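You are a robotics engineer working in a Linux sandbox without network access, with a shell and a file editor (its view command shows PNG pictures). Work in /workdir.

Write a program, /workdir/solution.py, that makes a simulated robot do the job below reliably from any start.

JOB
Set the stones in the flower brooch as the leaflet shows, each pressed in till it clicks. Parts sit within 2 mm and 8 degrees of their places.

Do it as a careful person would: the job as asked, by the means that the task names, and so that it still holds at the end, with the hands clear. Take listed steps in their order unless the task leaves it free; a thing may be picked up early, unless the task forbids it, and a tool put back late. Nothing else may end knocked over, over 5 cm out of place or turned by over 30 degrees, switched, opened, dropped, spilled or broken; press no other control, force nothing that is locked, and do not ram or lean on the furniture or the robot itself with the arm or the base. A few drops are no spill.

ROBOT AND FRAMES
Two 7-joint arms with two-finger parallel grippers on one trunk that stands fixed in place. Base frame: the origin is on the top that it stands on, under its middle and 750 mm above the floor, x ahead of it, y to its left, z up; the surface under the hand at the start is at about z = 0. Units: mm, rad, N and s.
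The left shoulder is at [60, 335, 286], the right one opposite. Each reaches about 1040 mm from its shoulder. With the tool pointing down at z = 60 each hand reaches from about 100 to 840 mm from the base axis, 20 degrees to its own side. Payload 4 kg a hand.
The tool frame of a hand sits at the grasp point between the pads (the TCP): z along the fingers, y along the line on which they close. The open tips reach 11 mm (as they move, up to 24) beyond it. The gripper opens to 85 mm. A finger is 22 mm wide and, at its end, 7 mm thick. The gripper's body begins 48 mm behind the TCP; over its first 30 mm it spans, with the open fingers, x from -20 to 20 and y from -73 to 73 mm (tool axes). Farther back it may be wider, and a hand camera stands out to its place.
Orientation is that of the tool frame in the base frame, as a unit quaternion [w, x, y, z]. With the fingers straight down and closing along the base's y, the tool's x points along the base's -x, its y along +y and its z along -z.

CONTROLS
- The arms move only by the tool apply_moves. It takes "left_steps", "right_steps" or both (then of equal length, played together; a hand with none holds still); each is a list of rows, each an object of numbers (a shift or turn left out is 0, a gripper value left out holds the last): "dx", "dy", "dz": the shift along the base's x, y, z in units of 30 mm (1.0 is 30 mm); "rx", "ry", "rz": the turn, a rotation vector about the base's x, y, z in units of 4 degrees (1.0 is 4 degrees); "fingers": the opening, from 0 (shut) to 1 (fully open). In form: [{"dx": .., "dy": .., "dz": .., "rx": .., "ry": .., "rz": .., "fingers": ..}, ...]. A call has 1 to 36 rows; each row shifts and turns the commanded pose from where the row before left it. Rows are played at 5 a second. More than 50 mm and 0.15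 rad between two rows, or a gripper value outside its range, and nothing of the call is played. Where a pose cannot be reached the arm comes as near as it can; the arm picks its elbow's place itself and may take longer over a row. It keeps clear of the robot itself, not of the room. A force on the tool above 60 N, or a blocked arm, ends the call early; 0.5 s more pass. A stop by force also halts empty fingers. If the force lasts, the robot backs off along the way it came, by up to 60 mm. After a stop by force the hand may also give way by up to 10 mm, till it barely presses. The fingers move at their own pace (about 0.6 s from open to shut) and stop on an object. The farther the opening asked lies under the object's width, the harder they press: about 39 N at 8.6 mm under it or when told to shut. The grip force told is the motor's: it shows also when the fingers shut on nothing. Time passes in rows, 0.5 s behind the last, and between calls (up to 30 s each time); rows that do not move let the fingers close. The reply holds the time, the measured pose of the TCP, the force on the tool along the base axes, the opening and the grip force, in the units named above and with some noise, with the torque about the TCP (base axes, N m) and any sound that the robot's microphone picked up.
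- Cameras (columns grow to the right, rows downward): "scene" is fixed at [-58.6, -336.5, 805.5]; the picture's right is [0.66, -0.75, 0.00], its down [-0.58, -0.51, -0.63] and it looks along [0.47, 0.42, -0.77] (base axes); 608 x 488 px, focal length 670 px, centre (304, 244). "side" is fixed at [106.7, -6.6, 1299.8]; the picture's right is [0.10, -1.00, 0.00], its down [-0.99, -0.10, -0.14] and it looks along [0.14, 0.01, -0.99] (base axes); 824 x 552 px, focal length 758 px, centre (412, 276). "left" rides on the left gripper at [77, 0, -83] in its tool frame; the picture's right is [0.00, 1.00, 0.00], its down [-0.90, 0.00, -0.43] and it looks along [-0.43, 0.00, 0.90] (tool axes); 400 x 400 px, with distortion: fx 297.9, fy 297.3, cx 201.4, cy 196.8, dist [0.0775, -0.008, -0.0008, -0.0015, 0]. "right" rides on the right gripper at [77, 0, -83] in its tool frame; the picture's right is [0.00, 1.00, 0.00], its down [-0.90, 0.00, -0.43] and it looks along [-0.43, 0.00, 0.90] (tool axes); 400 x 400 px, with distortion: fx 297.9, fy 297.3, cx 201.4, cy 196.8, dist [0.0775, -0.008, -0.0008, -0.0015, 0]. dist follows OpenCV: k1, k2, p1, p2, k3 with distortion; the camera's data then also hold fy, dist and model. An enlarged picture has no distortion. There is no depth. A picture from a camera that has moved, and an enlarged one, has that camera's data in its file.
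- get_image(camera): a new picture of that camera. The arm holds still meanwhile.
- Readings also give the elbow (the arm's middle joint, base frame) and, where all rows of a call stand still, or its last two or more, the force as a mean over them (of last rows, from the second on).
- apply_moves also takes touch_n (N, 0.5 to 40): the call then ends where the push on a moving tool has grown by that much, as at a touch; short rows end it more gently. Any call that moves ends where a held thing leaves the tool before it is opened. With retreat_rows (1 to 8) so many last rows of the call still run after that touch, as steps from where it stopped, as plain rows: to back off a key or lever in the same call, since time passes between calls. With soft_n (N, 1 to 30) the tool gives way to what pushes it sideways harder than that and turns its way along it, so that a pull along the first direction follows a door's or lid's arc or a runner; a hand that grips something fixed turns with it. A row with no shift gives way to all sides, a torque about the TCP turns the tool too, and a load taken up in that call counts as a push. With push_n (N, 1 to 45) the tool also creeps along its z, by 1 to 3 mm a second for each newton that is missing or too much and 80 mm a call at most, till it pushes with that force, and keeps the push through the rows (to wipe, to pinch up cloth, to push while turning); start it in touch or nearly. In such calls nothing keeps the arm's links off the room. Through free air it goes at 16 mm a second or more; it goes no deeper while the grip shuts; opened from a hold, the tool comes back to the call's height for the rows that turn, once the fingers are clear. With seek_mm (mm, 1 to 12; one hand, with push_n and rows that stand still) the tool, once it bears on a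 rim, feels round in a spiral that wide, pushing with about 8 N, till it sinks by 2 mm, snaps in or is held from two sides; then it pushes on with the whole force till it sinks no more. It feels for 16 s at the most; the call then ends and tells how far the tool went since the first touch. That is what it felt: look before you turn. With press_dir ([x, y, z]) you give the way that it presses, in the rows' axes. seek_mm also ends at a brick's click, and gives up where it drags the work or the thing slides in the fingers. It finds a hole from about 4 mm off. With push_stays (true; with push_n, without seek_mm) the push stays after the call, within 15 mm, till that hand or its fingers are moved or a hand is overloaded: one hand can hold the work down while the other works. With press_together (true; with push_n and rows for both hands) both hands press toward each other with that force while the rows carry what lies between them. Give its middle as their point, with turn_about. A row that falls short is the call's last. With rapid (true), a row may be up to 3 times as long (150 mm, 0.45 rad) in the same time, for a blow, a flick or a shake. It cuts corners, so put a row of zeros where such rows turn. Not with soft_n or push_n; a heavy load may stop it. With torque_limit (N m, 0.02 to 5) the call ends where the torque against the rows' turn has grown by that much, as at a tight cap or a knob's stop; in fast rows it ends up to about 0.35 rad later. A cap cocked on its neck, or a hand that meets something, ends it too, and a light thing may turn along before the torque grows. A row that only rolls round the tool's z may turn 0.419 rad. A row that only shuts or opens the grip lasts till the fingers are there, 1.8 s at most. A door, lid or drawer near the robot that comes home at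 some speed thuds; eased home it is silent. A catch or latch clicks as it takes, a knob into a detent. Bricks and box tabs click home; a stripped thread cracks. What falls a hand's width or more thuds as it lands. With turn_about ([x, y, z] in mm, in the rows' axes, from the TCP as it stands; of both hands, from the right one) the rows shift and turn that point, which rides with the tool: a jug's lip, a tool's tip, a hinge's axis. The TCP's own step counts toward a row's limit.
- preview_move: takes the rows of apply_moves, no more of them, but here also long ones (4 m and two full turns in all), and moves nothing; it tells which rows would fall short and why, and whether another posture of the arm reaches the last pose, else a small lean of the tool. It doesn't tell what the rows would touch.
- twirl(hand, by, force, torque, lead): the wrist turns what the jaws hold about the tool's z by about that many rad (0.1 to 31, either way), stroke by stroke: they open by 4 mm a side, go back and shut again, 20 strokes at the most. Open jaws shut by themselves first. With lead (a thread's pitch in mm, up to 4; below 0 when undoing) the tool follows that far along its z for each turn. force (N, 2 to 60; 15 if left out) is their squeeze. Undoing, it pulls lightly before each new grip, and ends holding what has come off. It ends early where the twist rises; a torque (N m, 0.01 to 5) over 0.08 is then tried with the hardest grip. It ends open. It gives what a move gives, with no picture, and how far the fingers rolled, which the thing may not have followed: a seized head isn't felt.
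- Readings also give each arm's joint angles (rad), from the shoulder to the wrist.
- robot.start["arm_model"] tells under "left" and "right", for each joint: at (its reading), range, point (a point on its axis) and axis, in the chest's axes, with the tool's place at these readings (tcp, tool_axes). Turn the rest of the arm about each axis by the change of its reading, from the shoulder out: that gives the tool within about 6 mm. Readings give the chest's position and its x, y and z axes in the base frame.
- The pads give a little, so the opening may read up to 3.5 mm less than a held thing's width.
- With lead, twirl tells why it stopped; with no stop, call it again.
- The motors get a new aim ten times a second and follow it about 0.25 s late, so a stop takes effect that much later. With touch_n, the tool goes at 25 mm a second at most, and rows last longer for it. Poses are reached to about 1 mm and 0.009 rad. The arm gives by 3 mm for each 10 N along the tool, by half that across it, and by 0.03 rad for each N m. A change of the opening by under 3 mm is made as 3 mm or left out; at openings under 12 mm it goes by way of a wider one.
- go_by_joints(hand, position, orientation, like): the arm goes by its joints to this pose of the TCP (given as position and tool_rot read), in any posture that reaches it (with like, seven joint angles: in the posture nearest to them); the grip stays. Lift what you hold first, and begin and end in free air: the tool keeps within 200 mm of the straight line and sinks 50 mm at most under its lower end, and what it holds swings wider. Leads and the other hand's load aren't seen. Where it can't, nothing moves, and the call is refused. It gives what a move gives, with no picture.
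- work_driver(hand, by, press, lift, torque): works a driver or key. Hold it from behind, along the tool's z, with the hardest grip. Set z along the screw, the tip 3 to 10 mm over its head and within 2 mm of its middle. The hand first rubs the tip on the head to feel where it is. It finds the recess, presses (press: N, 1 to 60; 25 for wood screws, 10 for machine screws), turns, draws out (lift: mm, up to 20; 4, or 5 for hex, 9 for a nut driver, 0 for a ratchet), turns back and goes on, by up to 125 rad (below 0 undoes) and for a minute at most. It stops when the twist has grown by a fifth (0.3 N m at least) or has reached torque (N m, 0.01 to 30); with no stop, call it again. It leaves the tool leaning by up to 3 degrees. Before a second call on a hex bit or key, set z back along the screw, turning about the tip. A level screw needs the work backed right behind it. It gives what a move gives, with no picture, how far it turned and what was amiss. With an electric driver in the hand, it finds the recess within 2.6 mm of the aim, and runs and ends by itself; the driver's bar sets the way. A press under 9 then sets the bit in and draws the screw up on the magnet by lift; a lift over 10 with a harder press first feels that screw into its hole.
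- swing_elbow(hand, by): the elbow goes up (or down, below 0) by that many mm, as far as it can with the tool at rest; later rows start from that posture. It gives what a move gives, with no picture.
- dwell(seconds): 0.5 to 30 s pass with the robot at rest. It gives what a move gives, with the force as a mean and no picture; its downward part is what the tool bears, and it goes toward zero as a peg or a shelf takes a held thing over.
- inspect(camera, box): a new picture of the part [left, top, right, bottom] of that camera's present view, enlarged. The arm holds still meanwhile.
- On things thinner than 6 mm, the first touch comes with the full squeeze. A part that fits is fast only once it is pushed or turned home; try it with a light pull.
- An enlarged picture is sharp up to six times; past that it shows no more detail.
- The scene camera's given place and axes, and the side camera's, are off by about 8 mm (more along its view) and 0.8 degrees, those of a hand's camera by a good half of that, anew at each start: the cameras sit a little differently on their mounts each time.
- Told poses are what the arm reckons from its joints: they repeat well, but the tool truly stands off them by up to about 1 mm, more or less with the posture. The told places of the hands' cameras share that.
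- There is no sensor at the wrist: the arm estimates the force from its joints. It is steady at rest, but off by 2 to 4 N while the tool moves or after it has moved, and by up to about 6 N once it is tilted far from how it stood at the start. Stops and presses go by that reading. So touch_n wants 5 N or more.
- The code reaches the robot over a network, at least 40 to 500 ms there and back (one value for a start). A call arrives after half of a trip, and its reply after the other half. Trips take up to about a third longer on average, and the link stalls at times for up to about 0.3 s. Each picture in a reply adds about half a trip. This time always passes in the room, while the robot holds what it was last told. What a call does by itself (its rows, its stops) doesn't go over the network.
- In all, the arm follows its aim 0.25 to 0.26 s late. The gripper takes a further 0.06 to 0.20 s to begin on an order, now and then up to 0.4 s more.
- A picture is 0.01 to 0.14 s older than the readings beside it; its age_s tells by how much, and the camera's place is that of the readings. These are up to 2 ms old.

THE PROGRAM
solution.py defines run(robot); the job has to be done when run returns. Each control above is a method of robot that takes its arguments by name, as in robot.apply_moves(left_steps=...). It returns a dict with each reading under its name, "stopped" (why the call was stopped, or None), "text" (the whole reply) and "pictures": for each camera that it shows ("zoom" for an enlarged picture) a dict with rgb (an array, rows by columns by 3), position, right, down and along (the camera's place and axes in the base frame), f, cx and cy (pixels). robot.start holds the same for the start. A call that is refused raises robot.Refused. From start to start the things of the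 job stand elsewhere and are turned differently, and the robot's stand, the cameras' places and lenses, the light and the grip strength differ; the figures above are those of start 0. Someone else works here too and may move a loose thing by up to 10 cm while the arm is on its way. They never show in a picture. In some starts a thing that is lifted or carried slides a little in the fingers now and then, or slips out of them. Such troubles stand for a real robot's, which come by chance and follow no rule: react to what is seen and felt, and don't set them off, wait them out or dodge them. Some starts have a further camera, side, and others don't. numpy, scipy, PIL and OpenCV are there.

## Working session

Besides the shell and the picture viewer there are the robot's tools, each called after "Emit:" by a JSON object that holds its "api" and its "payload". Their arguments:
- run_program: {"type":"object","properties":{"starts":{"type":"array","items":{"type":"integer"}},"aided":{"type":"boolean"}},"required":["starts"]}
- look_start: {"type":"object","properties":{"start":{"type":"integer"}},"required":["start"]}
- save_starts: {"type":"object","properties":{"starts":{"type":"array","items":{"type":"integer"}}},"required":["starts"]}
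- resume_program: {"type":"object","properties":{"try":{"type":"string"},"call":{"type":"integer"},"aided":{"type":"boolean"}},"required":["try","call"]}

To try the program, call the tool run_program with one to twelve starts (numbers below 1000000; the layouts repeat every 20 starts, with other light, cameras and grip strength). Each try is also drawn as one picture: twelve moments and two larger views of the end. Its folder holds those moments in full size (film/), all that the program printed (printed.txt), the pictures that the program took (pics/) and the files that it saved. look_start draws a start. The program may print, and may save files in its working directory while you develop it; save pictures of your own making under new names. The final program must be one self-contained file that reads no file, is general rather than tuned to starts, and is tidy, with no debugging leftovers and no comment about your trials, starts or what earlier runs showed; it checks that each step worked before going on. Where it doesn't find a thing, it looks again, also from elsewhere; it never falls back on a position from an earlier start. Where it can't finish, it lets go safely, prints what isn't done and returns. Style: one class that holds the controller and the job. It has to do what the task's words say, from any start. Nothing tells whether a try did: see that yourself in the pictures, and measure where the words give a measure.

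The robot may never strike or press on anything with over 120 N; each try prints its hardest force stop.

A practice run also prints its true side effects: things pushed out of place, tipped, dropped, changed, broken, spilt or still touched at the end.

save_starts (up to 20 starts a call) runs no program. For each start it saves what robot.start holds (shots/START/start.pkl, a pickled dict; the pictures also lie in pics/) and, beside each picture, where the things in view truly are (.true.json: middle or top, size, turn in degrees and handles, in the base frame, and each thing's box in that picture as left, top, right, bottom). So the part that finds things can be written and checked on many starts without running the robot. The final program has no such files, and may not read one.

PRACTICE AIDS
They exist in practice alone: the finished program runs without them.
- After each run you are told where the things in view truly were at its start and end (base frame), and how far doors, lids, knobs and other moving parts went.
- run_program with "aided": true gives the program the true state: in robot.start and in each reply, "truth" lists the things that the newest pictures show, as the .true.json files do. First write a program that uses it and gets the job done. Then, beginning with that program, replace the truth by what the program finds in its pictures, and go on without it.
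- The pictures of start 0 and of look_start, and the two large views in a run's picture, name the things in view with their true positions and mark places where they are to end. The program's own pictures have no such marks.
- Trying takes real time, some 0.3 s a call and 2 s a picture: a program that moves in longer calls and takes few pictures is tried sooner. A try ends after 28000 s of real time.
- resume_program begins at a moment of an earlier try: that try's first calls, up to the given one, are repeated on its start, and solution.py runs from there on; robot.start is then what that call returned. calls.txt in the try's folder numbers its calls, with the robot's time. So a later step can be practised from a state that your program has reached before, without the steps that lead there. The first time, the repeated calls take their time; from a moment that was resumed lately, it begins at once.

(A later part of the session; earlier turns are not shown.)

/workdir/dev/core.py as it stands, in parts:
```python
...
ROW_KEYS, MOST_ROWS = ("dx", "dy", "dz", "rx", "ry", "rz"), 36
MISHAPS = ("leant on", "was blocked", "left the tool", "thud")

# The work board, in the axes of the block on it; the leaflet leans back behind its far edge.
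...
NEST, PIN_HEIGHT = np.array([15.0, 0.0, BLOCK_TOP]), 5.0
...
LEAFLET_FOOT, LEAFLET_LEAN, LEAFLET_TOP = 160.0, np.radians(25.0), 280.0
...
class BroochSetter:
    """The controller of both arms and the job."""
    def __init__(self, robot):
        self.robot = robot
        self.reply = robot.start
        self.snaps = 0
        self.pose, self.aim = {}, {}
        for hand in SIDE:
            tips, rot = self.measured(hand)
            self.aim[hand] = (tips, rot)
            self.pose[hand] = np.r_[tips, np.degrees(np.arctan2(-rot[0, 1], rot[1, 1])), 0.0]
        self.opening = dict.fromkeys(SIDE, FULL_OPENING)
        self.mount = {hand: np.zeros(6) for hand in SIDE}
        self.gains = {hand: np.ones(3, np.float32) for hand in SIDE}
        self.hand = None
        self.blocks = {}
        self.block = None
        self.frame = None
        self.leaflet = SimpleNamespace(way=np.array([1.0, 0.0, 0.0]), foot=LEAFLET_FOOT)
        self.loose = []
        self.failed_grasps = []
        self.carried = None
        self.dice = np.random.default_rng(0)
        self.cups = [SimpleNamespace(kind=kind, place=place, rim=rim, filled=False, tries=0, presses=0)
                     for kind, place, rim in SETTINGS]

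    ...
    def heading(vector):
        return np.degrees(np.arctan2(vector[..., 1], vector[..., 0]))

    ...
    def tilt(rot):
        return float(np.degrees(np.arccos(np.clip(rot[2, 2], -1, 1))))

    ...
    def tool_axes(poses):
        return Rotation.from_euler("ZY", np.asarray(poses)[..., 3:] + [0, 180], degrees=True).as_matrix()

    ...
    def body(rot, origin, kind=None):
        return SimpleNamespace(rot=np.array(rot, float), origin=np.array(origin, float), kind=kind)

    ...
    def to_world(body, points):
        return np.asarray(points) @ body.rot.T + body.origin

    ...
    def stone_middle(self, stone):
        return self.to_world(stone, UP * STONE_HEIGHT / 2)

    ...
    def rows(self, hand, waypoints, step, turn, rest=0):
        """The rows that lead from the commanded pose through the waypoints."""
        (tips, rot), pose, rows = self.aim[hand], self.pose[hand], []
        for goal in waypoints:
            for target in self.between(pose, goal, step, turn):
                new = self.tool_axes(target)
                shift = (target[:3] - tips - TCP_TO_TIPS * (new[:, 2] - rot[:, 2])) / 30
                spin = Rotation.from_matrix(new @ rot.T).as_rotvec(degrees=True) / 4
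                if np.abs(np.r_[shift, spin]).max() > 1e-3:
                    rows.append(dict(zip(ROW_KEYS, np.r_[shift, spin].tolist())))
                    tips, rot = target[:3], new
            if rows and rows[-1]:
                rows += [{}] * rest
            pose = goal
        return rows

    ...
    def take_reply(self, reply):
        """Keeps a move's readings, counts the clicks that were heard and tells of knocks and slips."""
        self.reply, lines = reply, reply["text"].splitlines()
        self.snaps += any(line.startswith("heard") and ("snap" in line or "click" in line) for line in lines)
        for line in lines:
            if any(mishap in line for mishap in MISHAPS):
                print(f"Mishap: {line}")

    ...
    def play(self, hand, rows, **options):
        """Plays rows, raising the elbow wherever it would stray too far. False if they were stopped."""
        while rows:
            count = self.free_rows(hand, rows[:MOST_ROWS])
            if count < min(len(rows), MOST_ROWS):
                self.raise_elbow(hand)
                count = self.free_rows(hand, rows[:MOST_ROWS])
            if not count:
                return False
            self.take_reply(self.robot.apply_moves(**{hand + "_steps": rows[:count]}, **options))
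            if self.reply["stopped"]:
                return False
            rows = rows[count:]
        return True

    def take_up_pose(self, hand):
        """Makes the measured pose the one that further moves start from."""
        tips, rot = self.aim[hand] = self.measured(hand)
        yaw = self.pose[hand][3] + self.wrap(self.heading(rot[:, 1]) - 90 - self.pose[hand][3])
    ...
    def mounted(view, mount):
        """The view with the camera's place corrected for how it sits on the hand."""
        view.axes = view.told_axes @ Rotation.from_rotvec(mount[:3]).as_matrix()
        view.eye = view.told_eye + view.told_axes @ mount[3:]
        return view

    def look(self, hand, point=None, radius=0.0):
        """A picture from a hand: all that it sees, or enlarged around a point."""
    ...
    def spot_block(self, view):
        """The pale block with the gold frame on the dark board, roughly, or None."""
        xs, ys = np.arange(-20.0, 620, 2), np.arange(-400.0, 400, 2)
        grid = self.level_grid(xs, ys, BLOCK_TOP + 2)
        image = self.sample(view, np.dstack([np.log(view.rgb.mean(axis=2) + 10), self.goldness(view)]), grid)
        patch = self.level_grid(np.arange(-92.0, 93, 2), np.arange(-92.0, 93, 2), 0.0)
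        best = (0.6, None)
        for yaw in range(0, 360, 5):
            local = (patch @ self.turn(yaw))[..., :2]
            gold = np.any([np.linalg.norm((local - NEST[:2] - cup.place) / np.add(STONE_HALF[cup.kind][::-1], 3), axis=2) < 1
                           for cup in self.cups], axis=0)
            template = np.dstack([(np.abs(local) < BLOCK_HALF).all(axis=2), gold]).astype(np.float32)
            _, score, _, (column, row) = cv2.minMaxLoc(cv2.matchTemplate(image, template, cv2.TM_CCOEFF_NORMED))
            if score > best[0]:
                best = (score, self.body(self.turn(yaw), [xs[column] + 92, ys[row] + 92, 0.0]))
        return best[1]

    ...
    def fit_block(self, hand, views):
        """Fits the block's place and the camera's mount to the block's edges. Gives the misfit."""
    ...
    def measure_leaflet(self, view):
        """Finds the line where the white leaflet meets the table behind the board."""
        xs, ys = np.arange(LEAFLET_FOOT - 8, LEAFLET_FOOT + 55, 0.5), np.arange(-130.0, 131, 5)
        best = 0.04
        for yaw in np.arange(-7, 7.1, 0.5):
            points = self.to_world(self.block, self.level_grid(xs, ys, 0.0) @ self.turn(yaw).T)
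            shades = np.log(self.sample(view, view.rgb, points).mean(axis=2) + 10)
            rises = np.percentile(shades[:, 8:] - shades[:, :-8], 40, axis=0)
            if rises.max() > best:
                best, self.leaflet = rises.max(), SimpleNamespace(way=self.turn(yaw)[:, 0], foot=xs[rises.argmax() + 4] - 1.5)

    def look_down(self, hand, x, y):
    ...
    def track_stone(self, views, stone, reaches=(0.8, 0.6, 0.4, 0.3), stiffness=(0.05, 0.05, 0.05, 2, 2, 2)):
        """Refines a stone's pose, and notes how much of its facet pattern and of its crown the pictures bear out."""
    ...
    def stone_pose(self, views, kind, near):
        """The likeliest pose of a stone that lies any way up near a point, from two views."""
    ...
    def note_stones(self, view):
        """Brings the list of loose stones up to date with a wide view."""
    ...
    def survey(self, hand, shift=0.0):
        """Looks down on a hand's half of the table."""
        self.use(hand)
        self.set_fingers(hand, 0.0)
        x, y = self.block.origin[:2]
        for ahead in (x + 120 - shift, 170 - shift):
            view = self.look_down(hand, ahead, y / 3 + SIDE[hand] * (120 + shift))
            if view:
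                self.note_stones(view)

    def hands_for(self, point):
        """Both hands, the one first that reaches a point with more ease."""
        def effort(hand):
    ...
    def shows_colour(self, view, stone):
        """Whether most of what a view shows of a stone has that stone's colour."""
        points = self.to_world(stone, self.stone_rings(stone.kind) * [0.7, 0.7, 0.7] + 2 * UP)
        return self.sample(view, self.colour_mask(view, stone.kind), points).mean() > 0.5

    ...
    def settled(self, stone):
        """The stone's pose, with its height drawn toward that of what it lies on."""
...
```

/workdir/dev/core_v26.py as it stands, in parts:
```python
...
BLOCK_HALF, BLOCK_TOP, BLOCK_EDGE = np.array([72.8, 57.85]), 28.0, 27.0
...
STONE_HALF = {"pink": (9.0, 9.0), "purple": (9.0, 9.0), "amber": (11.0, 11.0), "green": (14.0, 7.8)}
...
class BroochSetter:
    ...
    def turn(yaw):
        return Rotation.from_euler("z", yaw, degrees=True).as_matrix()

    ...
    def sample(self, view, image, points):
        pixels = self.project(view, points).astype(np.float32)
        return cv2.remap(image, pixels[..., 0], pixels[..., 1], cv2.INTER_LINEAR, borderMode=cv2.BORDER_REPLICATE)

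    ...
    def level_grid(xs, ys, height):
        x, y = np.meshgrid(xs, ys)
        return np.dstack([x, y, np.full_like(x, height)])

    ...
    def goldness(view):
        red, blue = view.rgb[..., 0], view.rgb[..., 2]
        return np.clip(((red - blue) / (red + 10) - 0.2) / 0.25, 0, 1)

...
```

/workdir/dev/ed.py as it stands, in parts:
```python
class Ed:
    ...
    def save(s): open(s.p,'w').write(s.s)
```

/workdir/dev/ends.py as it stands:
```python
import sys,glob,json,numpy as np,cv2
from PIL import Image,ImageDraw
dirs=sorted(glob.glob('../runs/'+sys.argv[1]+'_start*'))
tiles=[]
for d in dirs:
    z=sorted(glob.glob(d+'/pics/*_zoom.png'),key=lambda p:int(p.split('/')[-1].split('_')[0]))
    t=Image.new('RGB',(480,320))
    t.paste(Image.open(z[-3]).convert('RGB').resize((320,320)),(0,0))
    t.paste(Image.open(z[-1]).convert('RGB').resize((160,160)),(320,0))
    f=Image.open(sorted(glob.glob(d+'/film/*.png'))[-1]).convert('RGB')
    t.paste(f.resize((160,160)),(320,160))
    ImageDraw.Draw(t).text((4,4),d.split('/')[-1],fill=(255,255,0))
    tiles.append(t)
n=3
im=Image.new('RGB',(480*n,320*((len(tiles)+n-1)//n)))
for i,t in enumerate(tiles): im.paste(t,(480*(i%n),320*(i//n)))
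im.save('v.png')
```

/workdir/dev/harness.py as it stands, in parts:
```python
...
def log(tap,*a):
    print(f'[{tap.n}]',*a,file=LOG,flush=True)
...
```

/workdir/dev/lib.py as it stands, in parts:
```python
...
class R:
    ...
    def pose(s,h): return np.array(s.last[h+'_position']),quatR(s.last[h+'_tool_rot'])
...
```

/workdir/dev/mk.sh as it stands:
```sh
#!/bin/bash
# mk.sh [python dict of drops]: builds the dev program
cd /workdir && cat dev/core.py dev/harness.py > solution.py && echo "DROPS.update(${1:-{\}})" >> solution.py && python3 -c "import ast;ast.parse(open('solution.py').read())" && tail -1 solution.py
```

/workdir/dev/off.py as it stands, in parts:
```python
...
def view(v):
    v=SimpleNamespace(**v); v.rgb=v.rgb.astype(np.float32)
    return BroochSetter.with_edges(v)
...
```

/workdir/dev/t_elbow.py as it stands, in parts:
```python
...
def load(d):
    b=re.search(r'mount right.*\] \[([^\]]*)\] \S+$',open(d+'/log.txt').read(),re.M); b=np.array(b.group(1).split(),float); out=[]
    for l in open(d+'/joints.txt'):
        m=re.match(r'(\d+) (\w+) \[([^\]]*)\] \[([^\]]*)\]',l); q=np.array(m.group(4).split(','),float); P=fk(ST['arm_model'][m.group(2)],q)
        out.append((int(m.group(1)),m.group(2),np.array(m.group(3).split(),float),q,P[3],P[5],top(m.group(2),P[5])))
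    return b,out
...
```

View /workdir/dev/v.png

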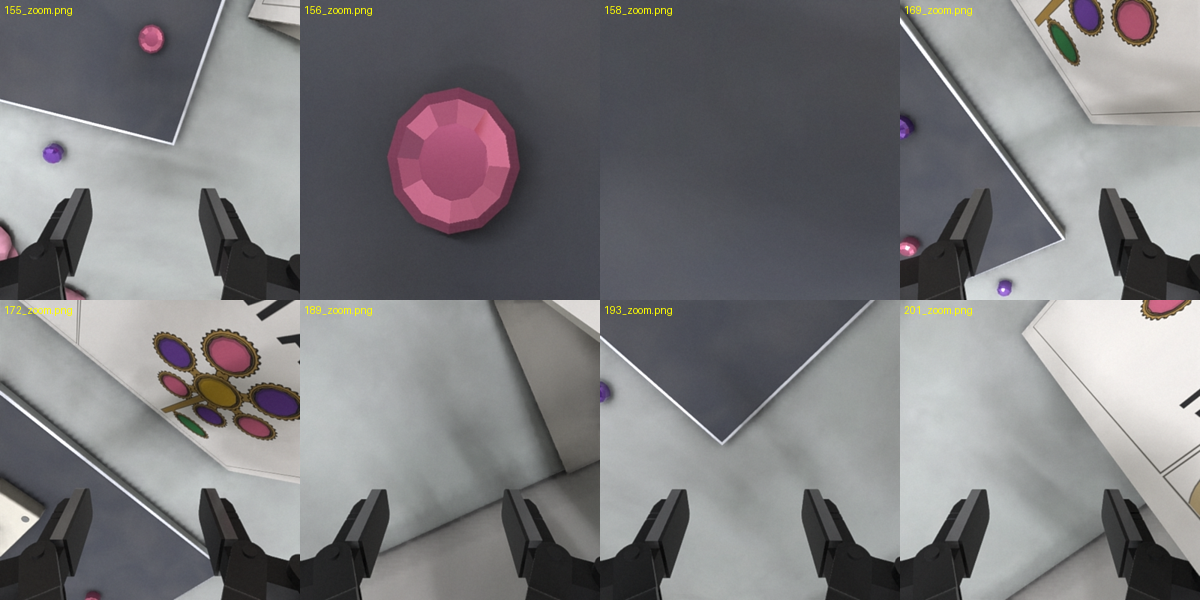

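```bash
cd /workdir/dev; ./mk.sh; grep -h "leaflet" ../runs/0[23]*_start*/log.txt | grep -E "^\[[0-9]+\] leaflet" | awk '{print $3}' | sort -n | awk '{printf "%s ", $1}'; echo; python - <<'E'
import glob,re
for f in sorted(glob.glob('/workdir/runs/0[23]*_start*/log.txt')):
    n=int(f.split('start')[1].split('/')[0])%20
    if n==3: print(f[14:26],[l.strip() for l in open(f) if '] leaflet' in l])
E
```

```text
DROPS.update({})
163.5 165.0 165.0 165.0 165.0 165.0 165.5 165.5 165.5 165.5 165.5 165.5 165.5 165.5 165.5 165.5 166.0 166.0 166.0 166.5 168.0 168.5 168.5 169.0 169.0 169.0 169.0 169.0 169.5 170.0 170.0 170.0 170.0 170.0 170.5 170.5 172.0 172.5 172.5 173.0 173.0 173.0 174.5 174.5 175.0 175.0 175.0 175.5 175.5 175.5 176.0 176.0 176.0 176.0 178.0 178.0 178.5 179.0 181.5 182.0 183.5 183.5 184.5 185.5 185.5 186.5 190.0 190.0 190.0 190.5 190.5 190.5 190.5 190.5 190.5 190.5 190.5 191.0 191.0 191.0 191.0 191.0 191.0 191.5 191.5 191.5 191.5 192.0 192.0 192.0 192.5 192.5 
021_start323 ['[29] leaflet 169.5 -4.0', '[59] leaflet 170.5 -4.0']
```

Emit:
{"api": "run_program", "payload": {"starts": [503], "aided": true}}

```text
start 503: the program ran to its end; ended at 614 s after 338 calls; force stops 0; side effects: none; picture: runs/041_start503/film.png
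truly, at the start (base frame, mm): petal stone middle [373.0, 126.0, 18.0], turned 82.0 degrees; petal stone middle [275.0, -289.0, 6.0], turned -102.0 degrees; petal stone middle [337.0, -172.0, 18.0], turned 71.0 degrees; petal stone middle [327.0, -75.0, 18.0], turned 6.0 degrees; petal stone middle [279.0, -127.0, 18.0], turned 142.0 degrees; petal stone middle [318.0, 249.0, 18.0], turned -38.0 degrees; centre stone middle [266.0, 145.0, 18.0], turned 124.0 degrees; leaf stone middle [-9.0, -130.0, 6.0], turned 83.0 degrees; brooch leaflet middle [511.0, 64.0, 133.0], turned -94.0 degrees; brooch frame middle [236.0, 0.0, 33.0], turned -90.0 degrees; brooch work board middle [250.0, 0.0, 17.0], turned -90.0 degrees
truly, at the end (base frame, mm): petal stone middle [232.0, 15.0, 37.0], turned 91.0 degrees; petal stone middle [233.0, -14.0, 37.0], turned -90.0 degrees; petal stone middle [258.0, -29.0, 37.0], turned 60.0 degrees; petal stone middle [283.0, -14.0, 37.0], turned 1.0 degrees; petal stone middle [283.0, 15.0, 37.0], turned 151.0 degrees; petal stone middle [257.0, 29.0, 37.0], turned -30.0 degrees; centre stone middle [258.0, 0.0, 40.0], turned 120.0 degrees; leaf stone middle [200.0, -21.0, 37.0], turned 90.0 degrees; bead hank middle [543.0, 455.0, 17.0], turned 4.0 degrees; spare tape roll middle [550.0, -520.0, 24.0], turned 90.0 degrees; sample bead tub middle [540.0, 500.0, 23.0], turned -86.0 degrees; bead hank middle [537.0, 545.0, 17.0], turned 4.0 degrees
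filled 8 tries [0, 0, 0, 1, 0, 0, 0, 0] least elbow gap, mast [127, 144]
```

```bash
cd /workdir/dev; cp core.py ../solution.py; cat > t_503.py <<'E'
import sys,glob,json,pickle,importlib,numpy as np,cv2
from types import SimpleNamespace
from PIL import Image
C=importlib.import_module(sys.argv[1] if len(sys.argv)>1 else 'core'); globals().update(vars(C))
np.set_printoptions(suppress=True,precision=1,legacy='1.25')
D='/workdir/runs/040_start503/pics/'
st=pickle.load(open(sorted(glob.glob('/workdir/shots/*/start.pkl'))[0],'rb'))
class R:
    start=st
    def inspect(s,**k):
        j=json.load(open(D+'%03d_zoom.json'%s.n)); j['rgb']=np.array(Image.open(D+'%03d_zoom.png'%s.n).convert('RGB')); return {'pictures':{'zoom':j}}
r=R(); s=BroochSetter(r)
def V(hand,n,wide=True):
    r.n=n; return s.look(hand,None if wide else np.zeros(3),50)
def show(): print('   loose',[(x.kind,x.middle[:2].round().astype(int).tolist(),round(float(x.doubt),2)) for x in s.loose if x.kind=='pink'])
for hand,first,cal,sur in (('right',9,(13,16,20,23,27,31,34),(39,41)),('left',46,(50,54,57,61,64,68,72),(76,78))):
    v=V(hand,first); s.block=s.spot_block(v); vs=[]
    for n in cal: vs.append(V(hand,n,False)); e=s.fit_block(hand,vs)
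    s.blocks[hand]=s.block; s.frame=s.body(s.block.rot,s.to_world(s.block,NEST)); s.measure_leaflet(s.mounted(v,s.mount[hand]))
    print(hand,round(e,2),s.block.origin,'foot',s.leaflet.foot,round(s.heading(s.leaflet.way),1))
    for n in sur: s.note_stones(V(hand,n))
    show()
for hand,w,a,b,kind,near in (('left',83,84,86,'pink',[279,-127,19]),('left',118,119,121,'pink',[373,126,19]),('right',155,156,158,'pink',[337,-172,19])):
    s.note_stones(V(hand,w)); vs=[V(hand,a,False),V(hand,b,False)]
    o=s.stone_pose(vs,kind,np.array(near,float)); print(a,s.stone_middle(o),round(s.tilt(o.rot)),round(o.merit,1),round(o.crown,2),[s.shows_colour(v,o) for v in vs],[round(s.track_stone([v],o).merit) for v in vs]); s.settled(o); print('  foot',s.leaflet.foot); show()
E
python t_503.py core_v26
```

```text
right 0.19 [238.8   0.2   1.3] foot 160.0 0.0
   loose [('pink', [460, -78], 0.0), ('pink', [485, -25], 0.0), ('pink', [444, -34], 0.0), ('pink', [336, -172], 0.0), ('pink', [472, 94], 0.0), ('pink', [278, -127], 0.0), ('pink', [372, 133], 0.0)]
left 0.31 [239.9  -0.1   0.6] foot 169.5 -4.0
   loose [('pink', [460, -78], 0.0), ('pink', [485, -25], 0.0), ('pink', [444, -34], 0.0), ('pink', [338, -171], 0.0), ('pink', [472, 94], 0.0), ('pink', [279, -127], 0.0), ('pink', [372, 126], 0.0)]
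84 [ 279.1 -127.    19.1] 0 77.4 0.71 [True, True] [67, 90]
  foot 169.5
   loose [('pink', [460, -78], 0.0), ('pink', [485, -25], 0.0), ('pink', [444, -34], 0.0), ('pink', [337, -172], 0.0), ('pink', [472, 94], 0.0), ('pink', [279, -127], 0.0), ('pink', [372, 126], 0.0)]
119 [372.9 125.7  19.5] 1 66.8 0.56 [True, True] [55, 79]
  foot 169.5
   loose [('pink', [460, -78], 0.0), ('pink', [485, -25], 0.0), ('pink', [444, -34], 0.0), ('pink', [337, -172], 0.0), ('pink', [472, 94], 0.0), ('pink', [279, -127], 0.0), ('pink', [373, 126], 0.0)]
156 [ 335.3 -171.7   20.4] 0 16.5 0.4 [True, False] [84, -51]
  foot 169.5
   loose [('pink', [460, -78], 0.0), ('pink', [485, -25], 0.0), ('pink', [444, -34], 0.0), ('pink', [336, -171], 0.0), ('pink', [472, 94], 0.0), ('pink', [279, -127], 0.0), ('pink', [373, 126], 0.0)]
```

```bash
cd /workdir/dev; cat > t_flip.py <<'E'
import sys,glob,json,pickle,importlib,numpy as np,cv2
from types import SimpleNamespace
from PIL import Image
from multiprocessing import Pool
import core_v26 as C; globals().update({k:v for k,v in vars(C).items() if not k.startswith('__')})
st=pickle.load(open(sorted(glob.glob('/workdir/shots/*/start.pkl'))[0],'rb'))
def scores(f):
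    class R:
        start=st
        def inspect(s,**k):
            j=json.load(open(f[:-3]+'json')); j['rgb']=np.array(Image.open(f).convert('RGB')); return {'pictures':{'zoom':j}}
    self=BroochSetter(R()); view=self.look('right')
    xs, ys = np.arange(-20.0, 620, 2), np.arange(-400.0, 400, 2)
    grid = self.level_grid(xs, ys, BLOCK_TOP + 2)
    image = self.sample(view, np.dstack([np.log(view.rgb.mean(axis=2) + 10), self.goldness(view)]), grid)
    patch = self.level_grid(np.arange(-92.0, 93, 2), np.arange(-92.0, 93, 2), 0.0); out={}
    for yaw in (-90,-10,-5,0,5,10,90,175,180,185):
        local = (patch @ self.turn(yaw))[..., :2]
        gold = np.any([np.linalg.norm((local - NEST[:2] - cup.place) / np.add(STONE_HALF[cup.kind][::-1], 3), axis=2) < 1 for cup in self.cups], axis=0)
        t = np.dstack([(np.abs(local) < BLOCK_HALF).all(axis=2), gold]).astype(np.float32)
        out[yaw]=cv2.minMaxLoc(cv2.matchTemplate(image,t,cv2.TM_CCOEFF_NORMED))[1]
    return round(out[0]-max(out[175],out[180],out[185]),3),round(out[0],2),round(out[0]-max(out[90],out[-90]),2),f[14:26]
if __name__=='__main__':
    fs=[sorted(glob.glob(d+'/pics/*_zoom.png'))[0] for d in sorted(glob.glob('/workdir/runs/0[2-4]*_start*')) if glob.glob(d+'/pics/*_zoom.png')]
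    with Pool(2) as p: R=sorted(p.map(scores,fs))
    print(len(R),R[:8],R[len(R)//2],'least score',min(r[1] for r in R),'least lead over 90',min(r[2] for r in R))
E
python t_flip.py; python -c "
from PIL import Image
Image.open('/workdir/runs/040_start503/pics/009_zoom.png').resize((500,500)).save('v.png')"
```

```text
47 [(-0.001, 0.82, 0.3, '040_start503'), (0.0, 0.82, 0.3, '025_start403'), (0.002, 0.82, 0.31, '041_start503'), (0.032, 0.83, 0.27, '039_start449'), (0.034, 0.81, 0.29, '040_start506'), (0.045, 0.85, 0.31, '038_start429'), (0.046, 0.84, 0.33, '025_start404'), (0.047, 0.86, 0.32, '038_start434')] (0.096, 0.88, 0.32, '038_start430') least score 0.81 least lead over 90 0.27
```

View /workdir/dev/v.png

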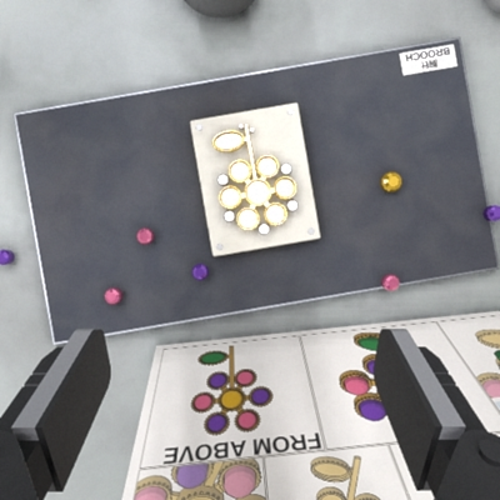

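```bash
cd /workdir/dev; python - <<'E'
s=open('core.py').read()
def rep(a,b):
    global s
    assert s.count(a)==1,a
    s=s.replace(a,b)
rep('''        """The pale block with the gold frame on the dark board, roughly, or None."""''',
    '''        """The pale block with the gold frame on the dark board, roughly, or None. Its x leads away from the robot."""''')
rep("for yaw in range(0, 360, 5):\n            local = (patch","for yaw in range(-85, 90, 5):\n            local = (patch")
# rows never exceed a row's limits
rep('''                if np.abs(np.r_[shift, spin]).max() > 1e-3:
                    rows.append(dict(zip(ROW_KEYS, np.r_[shift, spin].tolist())))
''','''                if np.abs(np.r_[shift, spin]).max() > 1e-3:
                    parts = int(np.ceil(max(np.linalg.norm(shift) * 30 / (step + 7), np.linalg.norm(spin) * 4 / (turn + 1))))
                    rows += [dict(zip(ROW_KEYS, (np.r_[shift, spin] / parts).tolist()))] * parts
''')
rep('''        """Plays rows, raising the elbow wherever it would stray too far. False if they were stopped."""''',
    '''        """Plays rows, raising the elbow wherever it would stray too far. False if they were stopped or refused."""''')
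rep('''            self.take_reply(self.robot.apply_moves(**{hand + "_steps": rows[:count]}, **options))
            if self.reply["stopped"]:
                return False
''','''            try:
                self.take_reply(self.robot.apply_moves(**{hand + "_steps": rows[:count]}, **options))
            except self.robot.Refused:
                return False
            if self.reply["stopped"]:
                if not options and any(knock in self.reply["stopped"] for knock in KNOCKS):
                    self.blocks.clear()
                return False
''')
rep('''MISHAPS = ("leant on", "was blocked", "left the tool", "thud")
''','''KNOCKS = ("passed its limit", "was blocked")
MISHAPS = KNOCKS + ("leant on", "left the tool", "thud")
''')
rep('''        """Plays rows, raising the elbow wherever it would stray too far. False if they were stopped or refused."""''',
'''        """Plays rows, raising the elbow wherever it would stray too far. False if they were stopped or refused.

        A knock on the way shows that the bearings are wrong, so they are taken anew before the next stone.
        """''')
rep('''foot=LEAFLET_FOOT)
''','''foot=LEAFLET_FOOT, seen=False)
''')
rep('''                best, self.leaflet = rises.max(), SimpleNamespace(way=self.turn(yaw)[:, 0], foot=xs[rises.argmax() + 4] - 1.5)
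''','''                best = rises.max()
                self.leaflet = SimpleNamespace(way=self.turn(yaw)[:, 0], foot=xs[rises.argmax() + 4] - 1.5, seen=True)
''')
rep('''            if view:
                self.note_stones(view)
''','''            if view:
                if not self.leaflet.seen:
                    self.measure_leaflet(view)
                self.note_stones(view)
''')
open('core.py','w').write(s)
E
diff core_v26.py core.py | grep -c '^>' ; python t_503.py core | head -4; grep -h "passed its limit" ../runs/*/log.txt | head -2 | cut -c1-220; grep -n "def between" -A6 core.py
```

```text
21
right 0.19 [238.8   0.2   1.3] foot 170.0 -4.0
   loose [('pink', [336, -172], 0.0), ('pink', [278, -127], 0.0), ('pink', [372, 126], 0.0)]
left 0.31 [239.9  -0.1   0.6] foot 169.5 -4.0
   loose [('pink', [338, -171], 0.0), ('pink', [279, -127], 0.0), ('pink', [372, 126], 0.0)]
[402]      apply_moves ['head pan, tilt: [0.072, 1.075]', 'stops so far: 1, the hardest at 60 N', 'stopped in row 6 (left hand): the force on the tool passed its limit at 60 N (the readings are from after the stop); the 
277:    def between(start, goal, step, turn):
278-        change = goal - start
279-        angle = np.hypot(*change[3:])
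280-        length = np.linalg.norm(change[:3]) + np.radians(angle) * TCP_TO_TIPS
281-        count = int(np.ceil(max(length / step, angle / turn, 1e-6)))
282-        return start + np.outer(np.arange(1, count + 1) / count, change)
283-
```

```bash
cd /workdir/dev; python - <<'E'
import glob,pickle
from core import *
st=pickle.load(open(sorted(glob.glob('/workdir/shots/*/start.pkl'))[0],'rb'))
s=BroochSetter(SimpleNamespace(start=st)); t,r=s.aim['left']
goal=s.pose['left']+[100,50,-80,60,30]
n0=len(s.rows('left',[goal],42,7.5))
s.aim['left']=(t+[0,90,0],r@Rotation.from_euler('x',35,degrees=True).as_matrix())
R=np.array([[x[k] for k in ROW_KEYS] for x in s.rows('left',[goal],42,7.5)])
print(n0,len(R),np.linalg.norm(R[:,:3],axis=1).max()*30,np.radians(np.linalg.norm(R[:,3:],axis=1).max()*4))
rot=s.aim['left'][1]
for x in R: rot=Rotation.from_rotvec(x[3:]*4,degrees=True).as_matrix()@rot
print(np.abs(rot-s.tool_axes(goal)).max())
E
cp core.py core_v27.py; cp core.py ../solution.py; md5sum ../solution.py; awk 'length>140' core.py | wc -l
```

```text
9 13 19.789729503371507 0.13007447989321452
8.881784197001252e-16
07ce2e6a3501937db98d9f5274f5f482  ../solution.py
2
```

Emit:
{"api": "run_program", "payload": {"starts": [603,610,611,612,613,614,615,616,617,618], "aided": false}}

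```text
start 603: the program ran to its end; ended at 564 s after 330 calls; force stops 0; side effects: none; picture: runs/042_start603/film.png
truly, at the start (base frame, mm): petal stone middle [373.0, 126.0, 18.0], turned 82.0 degrees; petal stone middle [275.0, -289.0, 6.0], turned -102.0 degrees; petal stone middle [337.0, -172.0, 18.0], turned 71.0 degrees; petal stone middle [327.0, -75.0, 18.0], turned 6.0 degrees; petal stone middle [279.0, -127.0, 18.0], turned 142.0 degrees; petal stone middle [318.0, 249.0, 18.0], turned -38.0 degrees; centre stone middle [266.0, 145.0, 18.0], turned 124.0 degrees; leaf stone middle [-9.0, -130.0, 6.0], turned 83.0 degrees; brooch leaflet middle [511.0, 64.0, 133.0], turned -94.0 degrees; brooch frame middle [236.0, 0.0, 33.0], turned -90.0 degrees; brooch work board middle [250.0, 0.0, 17.0], turned -90.0 degrees; bead hank middle [543.0, 455.0, 17.0], turned 4.0 degrees
truly, at the end (base frame, mm): petal stone middle [228.0, 15.0, 37.0], turned 90.0 degrees; petal stone middle [279.0, -14.0, 37.0], turned -86.0 degrees; petal stone middle [254.0, -29.0, 37.0], turned 60.0 degrees; petal stone middle [253.0, 29.0, 37.0], turned -29.0 degrees; petal stone middle [279.0, 15.0, 37.0], turned 151.0 degrees; petal stone middle [229.0, -14.0, 37.0], turned -63.0 degrees; centre stone middle [254.0, 0.0, 40.0], turned 121.0 degrees; leaf stone middle [196.0, -21.0, 37.0], turned 90.0 degrees; bead hank middle [543.0, 455.0, 17.0], turned 4.0 degrees; spare tape roll middle [550.0, -520.0, 24.0], turned 90.0 degrees; sample bead tub middle [540.0, 500.0, 23.0], turned -86.0 degrees; bead hank middle [537.0, 545.0, 17.0], turned 4.0 degrees

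start 610: the program ran to its end; ended at 488 s after 306 calls; force stops 0; side effects: none; picture: runs/042_start610/film.png
truly, at the start (base frame, mm): petal stone middle [350.0, -23.0, 18.0], turned -22.0 degrees; petal stone middle [250.0, -65.0, 18.0], turned -90.0 degrees; petal stone middle [386.0, 116.0, 18.0], turned 155.0 degrees; petal stone middle [425.0, 153.0, 18.0], turned -28.0 degrees; petal stone middle [312.0, -55.0, 18.0], turned 177.0 degrees; petal stone middle [188.0, 217.0, 18.0], turned -131.0 degrees; centre stone middle [278.0, 245.0, 18.0], turned 61.0 degrees; leaf stone middle [172.0, -141.0, 18.0], turned -109.0 degrees; brooch leaflet middle [556.0, 80.0, 133.0], turned -89.0 degrees; brooch frame middle [286.0, 50.0, 33.0], turned -90.0 degrees; brooch work board middle [300.0, 50.0, 17.0], turned -90.0 degrees; bead hank middle [593.0, 505.0, 17.0], turned 4.0 degrees; sample bead tub middle [590.0, 550.0, 23.0], turned -86.0 degrees; bead hank middle [587.0, 595.0, 17.0], turned 4.0 degrees
truly, at the end (base frame, mm): petal stone middle [332.0, 64.0, 37.0], turned 61.0 degrees; petal stone middle [307.0, 79.0, 37.0], turned -90.0 degrees; petal stone middle [307.0, 21.0, 37.0], turned 90.0 degrees; petal stone middle [282.0, 35.0, 37.0], turned -29.0 degrees; petal stone middle [282.0, 64.0, 37.0], turned -180.0 degrees; petal stone middle [332.0, 35.0, 37.0], turned -150.0 degrees; centre stone middle [307.0, 50.0, 40.0], turned 60.0 degrees; leaf stone middle [249.0, 29.0, 37.0], turned -92.0 degrees; spare tape roll middle [600.0, -470.0, 24.0], turned 90.0 degrees; bead hank middle [593.0, 505.0, 17.0], turned 4.0 degrees; pink t-shirt middle [275.0, -488.0, 26.0], its own corners (two of the hem, then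 the upper outer ends) [[220.0, -511.0, 6.0], [245.0, -464.0, 2.0], [284.0, -522.0, 1.0], [273.0, -342.0, 7.0]], the middle of its top edge [314.0, -450.0, 2.0], 20% lying open

start 611: the program ran to its end; ended at 493 s after 308 calls; force stops 0; side effects: none; picture: runs/042_start611/film.png
truly, at the start (base frame, mm): petal stone middle [363.0, 14.0, 18.0], turned 41.0 degrees; petal stone middle [163.0, -27.0, 18.0], turned -178.0 degrees; petal stone middle [288.0, -221.0, 18.0], turned -43.0 degrees; petal stone middle [359.0, -160.0, 18.0], turned -15.0 degrees; petal stone middle [330.0, -35.0, 18.0], turned 25.0 degrees; petal stone middle [146.0, 5.0, 18.0], turned 87.0 degrees; centre stone middle [239.0, 72.0, 18.0], turned -116.0 degrees; leaf stone middle [38.0, -148.0, 6.0], turned -165.0 degrees; brooch leaflet middle [504.0, -46.0, 133.0], turned -88.0 degrees; brooch frame middle [236.0, -100.0, 33.0], turned -90.0 degrees; brooch work board middle [250.0, -100.0, 17.0], turned -90.0 degrees; spare tape roll middle [550.0, -620.0, 24.0], turned 90.0 degrees
truly, at the end (base frame, mm): petal stone middle [258.0, -128.0, 37.0], turned 29.0 degrees; petal stone middle [257.0, -70.0, 37.0], turned -180.0 degrees; petal stone middle [232.0, -85.0, 37.0], turned -30.0 degrees; petal stone middle [233.0, -114.0, 37.0], turned -30.0 degrees; petal stone middle [283.0, -85.0, 37.0], turned 31.0 degrees; petal stone middle [283.0, -114.0, 37.0], turned 91.0 degrees; centre stone middle [258.0, -99.0, 40.0], turned -119.0 degrees; leaf stone middle [200.0, -121.0, 37.0], turned -89.0 degrees; bead hank middle [543.0, 355.0, 17.0], turned 4.0 degrees; sample bead tub middle [540.0, 400.0, 23.0], turned -86.0 degrees; bead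 hank middle [537.0, 445.0, 17.0], turned 4.0 degrees

start 612: the program ran to its end; ended at 473 s after 330 calls; force stops 0; side effects: none; picture: runs/042_start612/film.png
truly, at the start (base frame, mm): petal stone middle [377.0, -66.0, 18.0], turned -19.0 degrees; petal stone middle [351.0, -286.0, 18.0], turned -39.0 degrees; petal stone middle [379.0, 17.0, 18.0], turned 167.0 degrees; petal stone middle [295.0, 135.0, 18.0], turned -90.0 degrees; petal stone middle [413.0, -188.0, 18.0], turned 17.0 degrees; petal stone middle [260.0, 62.0, 18.0], turned -105.0 degrees; centre stone middle [329.0, 31.0, 18.0], turned 46.0 degrees; leaf stone middle [198.0, -38.0, 18.0], turned 176.0 degrees; brooch leaflet middle [553.0, -165.0, 133.0], turned -89.0 degrees; brooch frame middle [286.0, -50.0, 33.0], turned -90.0 degrees; brooch work board middle [300.0, -50.0, 17.0], turned -90.0 degrees
truly, at the end (base frame, mm): petal stone middle [331.0, -33.0, 37.0], turned -28.0 degrees; petal stone middle [331.0, -62.0, 37.0], turned -30.0 degrees; petal stone middle [280.0, -34.0, 37.0], turned -89.0 degrees; petal stone middle [281.0, -63.0, 37.0], turned -86.0 degrees; petal stone middle [307.0, -77.0, 37.0], turned 2.0 degrees; petal stone middle [305.0, -19.0, 37.0], turned -88.0 degrees; centre stone middle [306.0, -48.0, 40.0], turned 62.0 degrees; leaf stone middle [248.0, -71.0, 37.0], turned -89.0 degrees; brooch leaflet middle [553.0, -165.0, 133.0], turned -89.0 degrees; bead hank middle [593.0, 405.0, 17.0], turned 4.0 degrees; sample bead tub middle [590.0, 450.0, 23.0], turned -86.0 degrees

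start 613: the program ran to its end; ended at 581 s after 339 calls; force stops 0; side effects: none; picture: runs/042_start613/film.png
truly, at the start (base frame, mm): petal stone middle [364.0, -19.0, 18.0], turned 164.0 degrees; petal stone middle [178.0, -220.0, 6.0], turned 118.0 degrees; petal stone middle [436.0, -86.0, 9.0], turned -90.0 degrees; petal stone middle [293.0, 201.0, 18.0], turned 91.0 degrees; petal stone middle [360.0, -148.0, 18.0], turned 33.0 degrees; petal stone middle [223.0, -156.0, 18.0], turned 50.0 degrees; centre stone middle [399.0, 181.0, 18.0], turned 164.0 degrees; leaf stone middle [157.0, -148.0, 8.0], turned 111.0 degrees; brooch leaflet middle [567.0, 84.0, 133.0], turned -91.0 degrees; brooch frame middle [286.0, 50.0, 33.0], turned -90.0 degrees; brooch work board middle [300.0, 50.0, 17.0], turned -90.0 degrees; pink t-shirt middle [275.0, -488.0, 26.0], its own corners (two of the hem, then the upper outer ends) [[220.0, -511.0, 6.0], [246.0, -464.0, 2.0], [284.0, -521.0, 1.0], [274.0, -342.0, 7.0]], the middle of its top edge [315.0, -450.0, 2.0], 20% lying open; bead hank middle [593.0, 505.0, 17.0], turned 4.0 degrees
truly, at the end (base frame, mm): petal stone middle [331.0, 65.0, 37.0], turned 91.0 degrees; petal stone middle [331.0, 36.0, 37.0], turned 151.0 degrees; petal stone middle [281.0, 65.0, 37.0], turned -119.0 degrees; petal stone middle [306.0, 80.0, 37.0], turned 89.0 degrees; petal stone middle [306.0, 22.0, 37.0], turned 29.0 degrees; petal stone middle [281.0, 36.0, 37.0], turned 60.0 degrees; centre stone middle [306.0, 51.0, 40.0], turned 150.0 degrees; leaf stone middle [248.0, 29.0, 37.0], turned 90.0 degrees; spare tape roll middle [600.0, -470.0, 24.0], turned 90.0 degrees; bead hank middle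 [593.0, 505.0, 17.0], turned 4.0 degrees; pink t-shirt middle [275.0, -488.0, 26.0], its own corners (two of the hem, then the upper outer ends) [[220.0, -511.0, 6.0], [246.0, -464.0, 2.0], [284.0, -521.0, 1.0], [274.0, -342.0, 7.0]], the middle of its top edge [315.0, -450.0, 2.0], 20% lying open

start 614: the program ran to its end; ended at 630 s after 376 calls; force stops 0; side effects: none; picture: runs/042_start614/film.png
truly, at the start (base frame, mm): petal stone middle [421.0, -6.0, 18.0], turned 94.0 degrees; petal stone middle [240.0, -230.0, 6.0], turned 98.0 degrees; petal stone middle [382.0, -29.0, 18.0], turned 125.0 degrees; petal stone middle [303.0, -60.0, 18.0], turned -49.0 degrees; petal stone middle [400.0, 79.0, 18.0], turned 11.0 degrees; petal stone middle [195.0, 117.0, 18.0], turned -157.0 degrees; centre stone middle [280.0, 242.0, 18.0], turned -110.0 degrees; leaf stone middle [196.0, -77.0, 18.0], turned 25.0 degrees; brooch leaflet middle [555.0, 116.0, 133.0], turned -87.0 degrees; brooch frame middle [286.0, 50.0, 33.0], turned -90.0 degrees; brooch work board middle [300.0, 50.0, 17.0], turned -90.0 degrees
truly, at the end (base frame, mm): petal stone middle [307.0, 21.0, 37.0], turned 150.0 degrees; petal stone middle [333.0, 35.0, 37.0], turned -61.0 degrees; petal stone middle [283.0, 64.0, 37.0], turned 120.0 degrees; petal stone middle [308.0, 79.0, 37.0], turned -60.0 degrees; petal stone middle [333.0, 64.0, 37.0], turned 0.0 degrees; petal stone middle [282.0, 35.0, 37.0], turned -150.0 degrees; centre stone middle [308.0, 50.0, 40.0], turned -120.0 degrees; leaf stone middle [249.0, 29.0, 37.0], turned 89.0 degrees; spare tape roll middle [600.0, -470.0, 24.0], turned 90.0 degrees; brooch leaflet middle [555.0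, 116.0, 133.0], turned -87.0 degrees; bead hank middle [593.0, 505.0, 17.0], turned 4.0 degrees; pink t-shirt middle [275.0, -488.0, 26.0], its own corners (two of the hem, then the upper outer ends) [[220.0, -511.0, 6.0], [245.0, -464.0, 2.0], [284.0, -522.0, 1.0], [273.0, -342.0, 7.0]], the middle of its top edge [314.0, -450.0, 2.0], 20% lying open

start 615: the program ran to its end; ended at 692 s after 348 calls; force stops 0; side effects: none; picture: runs/042_start615/film.png
truly, at the start (base frame, mm): petal stone middle [323.0, 174.0, 18.0], turned -21.0 degrees; petal stone middle [261.0, 134.0, 18.0], turned -82.0 degrees; petal stone middle [394.0, -219.0, 18.0], turned -78.0 degrees; petal stone middle [290.0, -172.0, 18.0], turned -37.0 degrees; petal stone middle [392.0, -29.0, 18.0], turned 28.0 degrees; petal stone middle [408.0, 227.0, 6.0], turned 42.0 degrees; centre stone middle [280.0, 27.0, 18.0], turned 106.0 degrees; leaf stone middle [204.0, -196.0, 18.0], turned 86.0 degrees; brooch leaflet middle [552.0, -99.0, 133.0], turned -89.0 degrees; brooch frame middle [286.0, -50.0, 33.0], turned -90.0 degrees; brooch work board middle [300.0, -50.0, 17.0], turned -90.0 degrees; bead hank middle [593.0, 405.0, 17.0], turned 4.0 degrees; sample bead tub middle [590.0, 450.0, 23.0], turned -86.0 degrees
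truly, at the end (base frame, mm): petal stone middle [307.0, -79.0, 37.0], turned 0.0 degrees; petal stone middle [282.0, -65.0, 37.0], turned -90.0 degrees; petal stone middle [283.0, -36.0, 37.0], turned -91.0 degrees; petal stone middle [308.0, -21.0, 37.0], turned -31.0 degrees; petal stone middle [333.0, -36.0, 37.0], turned 29.0 degrees; petal stone middle [333.0, -65.0, 37.0], turned -61.0 degrees; centre stone middle [308.0, -50.0, 40.0], turned 90.0 degrees; leaf stone middle [249.0, -71.0, 37.0], turned 89.0 degrees; bead hank middle [593.0, 405.0, 17.0], turned 4.0 degrees; sample bead tub middle [590.0, 450.0, 23.0], turned -86.0 degrees; bead hank middle [587.0, 495.0, 17.0], turned 4.0 degrees; brooch leaflet middle [552.0, -99.0, 133.0], turned -89.0 degrees

start 616: the program ran to its end; ended at 467 s after 320 calls; force stops 0; side effects: none; picture: runs/042_start616/film.png
truly, at the start (base frame, mm): petal stone middle [407.0, 118.0, 18.0], turned 95.0 degrees; petal stone middle [420.0, -343.0, 6.0], turned 2.0 degrees; petal stone middle [392.0, 36.0, 18.0], turned -56.0 degrees; petal stone middle [444.0, 6.0, 6.0], turned 31.0 degrees; petal stone middle [318.0, -127.0, 18.0], turned -24.0 degrees; petal stone middle [171.0, 28.0, 18.0], turned -180.0 degrees; centre stone middle [277.0, -147.0, 18.0], turned 140.0 degrees; leaf stone middle [187.0, -211.0, 18.0], turned 128.0 degrees; brooch leaflet middle [577.0, 33.0, 133.0], turned -90.0 degrees; brooch frame middle [286.0, -50.0, 33.0], turned -90.0 degrees; brooch work board middle [300.0, -50.0, 17.0], turned -90.0 degrees; spare tape roll middle [600.0, -570.0, 24.0], turned 90.0 degrees; bead hank middle [593.0, 405.0, 17.0], turned 4.0 degrees
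truly, at the end (base frame, mm): petal stone middle [304.0, -80.0, 37.0], turned 89.0 degrees; petal stone middle [329.0, -66.0, 37.0], turned -1.0 degrees; petal stone middle [279.0, -36.0, 37.0], turned -61.0 degrees; petal stone middle [279.0, -65.0, 37.0], turned -121.0 degrees; petal stone middle [330.0, -37.0, 37.0], turned -90.0 degrees; petal stone middle [305.0, -22.0, 37.0], turned 159.0 degrees; centre stone middle [304.0, -51.0, 40.0], turned 149.0 degrees; leaf stone middle [246.0, -71.0, 37.0], turned 89.0 degrees; bead hank middle [593.0, 405.0, 17.0], turned 4.0 degrees; sample bead tub middle [590.0, 450.0, 23.0], turned -86.0 degrees; bead hank middle [587.0, 495.0, 17.0], turned 4.0 degrees

start 617: the program ran to its end; ended at 562 s after 326 calls; force stops 0; side effects: none; picture: runs/042_start617/film.png
truly, at the start (base frame, mm): petal stone middle [353.0, -220.0, 18.0], turned 131.0 degrees; petal stone middle [142.0, 80.0, 18.0], turned -47.0 degrees; petal stone middle [286.0, -246.0, 18.0], turned -70.0 degrees; petal stone middle [295.0, -125.0, 18.0], turned -174.0 degrees; petal stone middle [373.0, 16.0, 18.0], turned -151.0 degrees; petal stone middle [93.0, 2.0, 8.0], turned 163.0 degrees; centre stone middle [353.0, 61.0, 18.0], turned 126.0 degrees; leaf stone middle [153.0, -170.0, 18.0], turned -92.0 degrees; brooch leaflet middle [510.0, -9.0, 133.0], turned -86.0 degrees; brooch frame middle [236.0, -50.0, 33.0], turned -90.0 degrees; brooch work board middle [250.0, -50.0, 17.0], turned -90.0 degrees; bead hank middle [543.0, 405.0, 17.0], turned 4.0 degrees
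truly, at the end (base frame, mm): petal stone middle [257.0, -78.0, 37.0], turned 121.0 degrees; petal stone middle [282.0, -63.0, 37.0], turned -56.0 degrees; petal stone middle [231.0, -35.0, 37.0], turned -60.0 degrees; petal stone middle [256.0, -20.0, 37.0], turned -18.0 degrees; petal stone middle [282.0, -34.0, 37.0], turned -150.0 degrees; petal stone middle [232.0, -64.0, 37.0], turned -120.0 degrees; centre stone middle [257.0, -49.0, 40.0], turned 120.0 degrees; leaf stone middle [199.0, -71.0, 37.0], turned -90.0 degrees; bead hank middle [543.0, 405.0, 17.0], turned 4.0 degrees; sample bead tub middle [540.0, 450.0, 23.0], turned -86.0 degrees; bead hank middle [537.0, 495.0, 17.0], turned 4.0 degrees; spare tape roll middle [550.0, -570.0, 24.0], turned 90.0 degrees

start 618: the program ran to its end; ended at 736 s after 379 calls; force stops 0; side effects: none; picture: runs/042_start618/film.png
truly, at the start (base frame, mm): petal stone middle [257.0, -165.0, 18.0], turned 136.0 degrees; petal stone middle [159.0, -170.0, 18.0], turned 46.0 degrees; petal stone middle [256.0, 80.0, 18.0], turned -13.0 degrees; petal stone middle [311.0, 201.0, 18.0], turned 33.0 degrees; petal stone middle [316.0, -165.0, 18.0], turned -169.0 degrees; petal stone middle [87.0, 46.0, 18.0], turned -31.0 degrees; centre stone middle [321.0, 126.0, 18.0], turned -50.0 degrees; leaf stone middle [91.0, -2.0, 18.0], turned 20.0 degrees; brooch leaflet middle [474.0, -19.0, 133.0], turned -87.0 degrees; spare tape roll middle [500.0, -520.0, 24.0], turned 90.0 degrees; brooch frame middle [186.0, 0.0, 33.0], turned -90.0 degrees; brooch work board middle [200.0, 0.0, 17.0], turned -90.0 degrees
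truly, at the end (base frame, mm): petal stone middle [232.0, 12.0, 37.0], turned 148.0 degrees; petal stone middle [181.0, -16.0, 37.0], turned 59.0 degrees; petal stone middle [206.0, -31.0, 37.0], turned 0.0 degrees; petal stone middle [231.0, -17.0, 37.0], turned 29.0 degrees; petal stone middle [182.0, 13.0, 37.0], turned 179.0 degrees; petal stone middle [207.0, 27.0, 37.0], turned -30.0 degrees; centre stone middle [206.0, -2.0, 40.0], turned -61.0 degrees; leaf stone middle [148.0, -21.0, 37.0], turned -91.0 degrees; bead hank middle [493.0, 455.0, 17.0], turned 4.0 degrees; spare tape roll middle [500.0, -520.0, 24.0], turned 90.0 degrees; sample bead tub middle [490.0, 500.0, 23.0], turned -86.0 degrees; bead hank middle [487.0, 545.0, 17.0], turned 4.0 degrees
```

```bash
cd /workdir/dev; cat ../runs/042_start*/printed.txt | wc -c; python ends.py 042; python -c "
from PIL import Image
im=Image.open('v.png'); im.resize((1080,960)).save('v.png')"
```

```text
0
```

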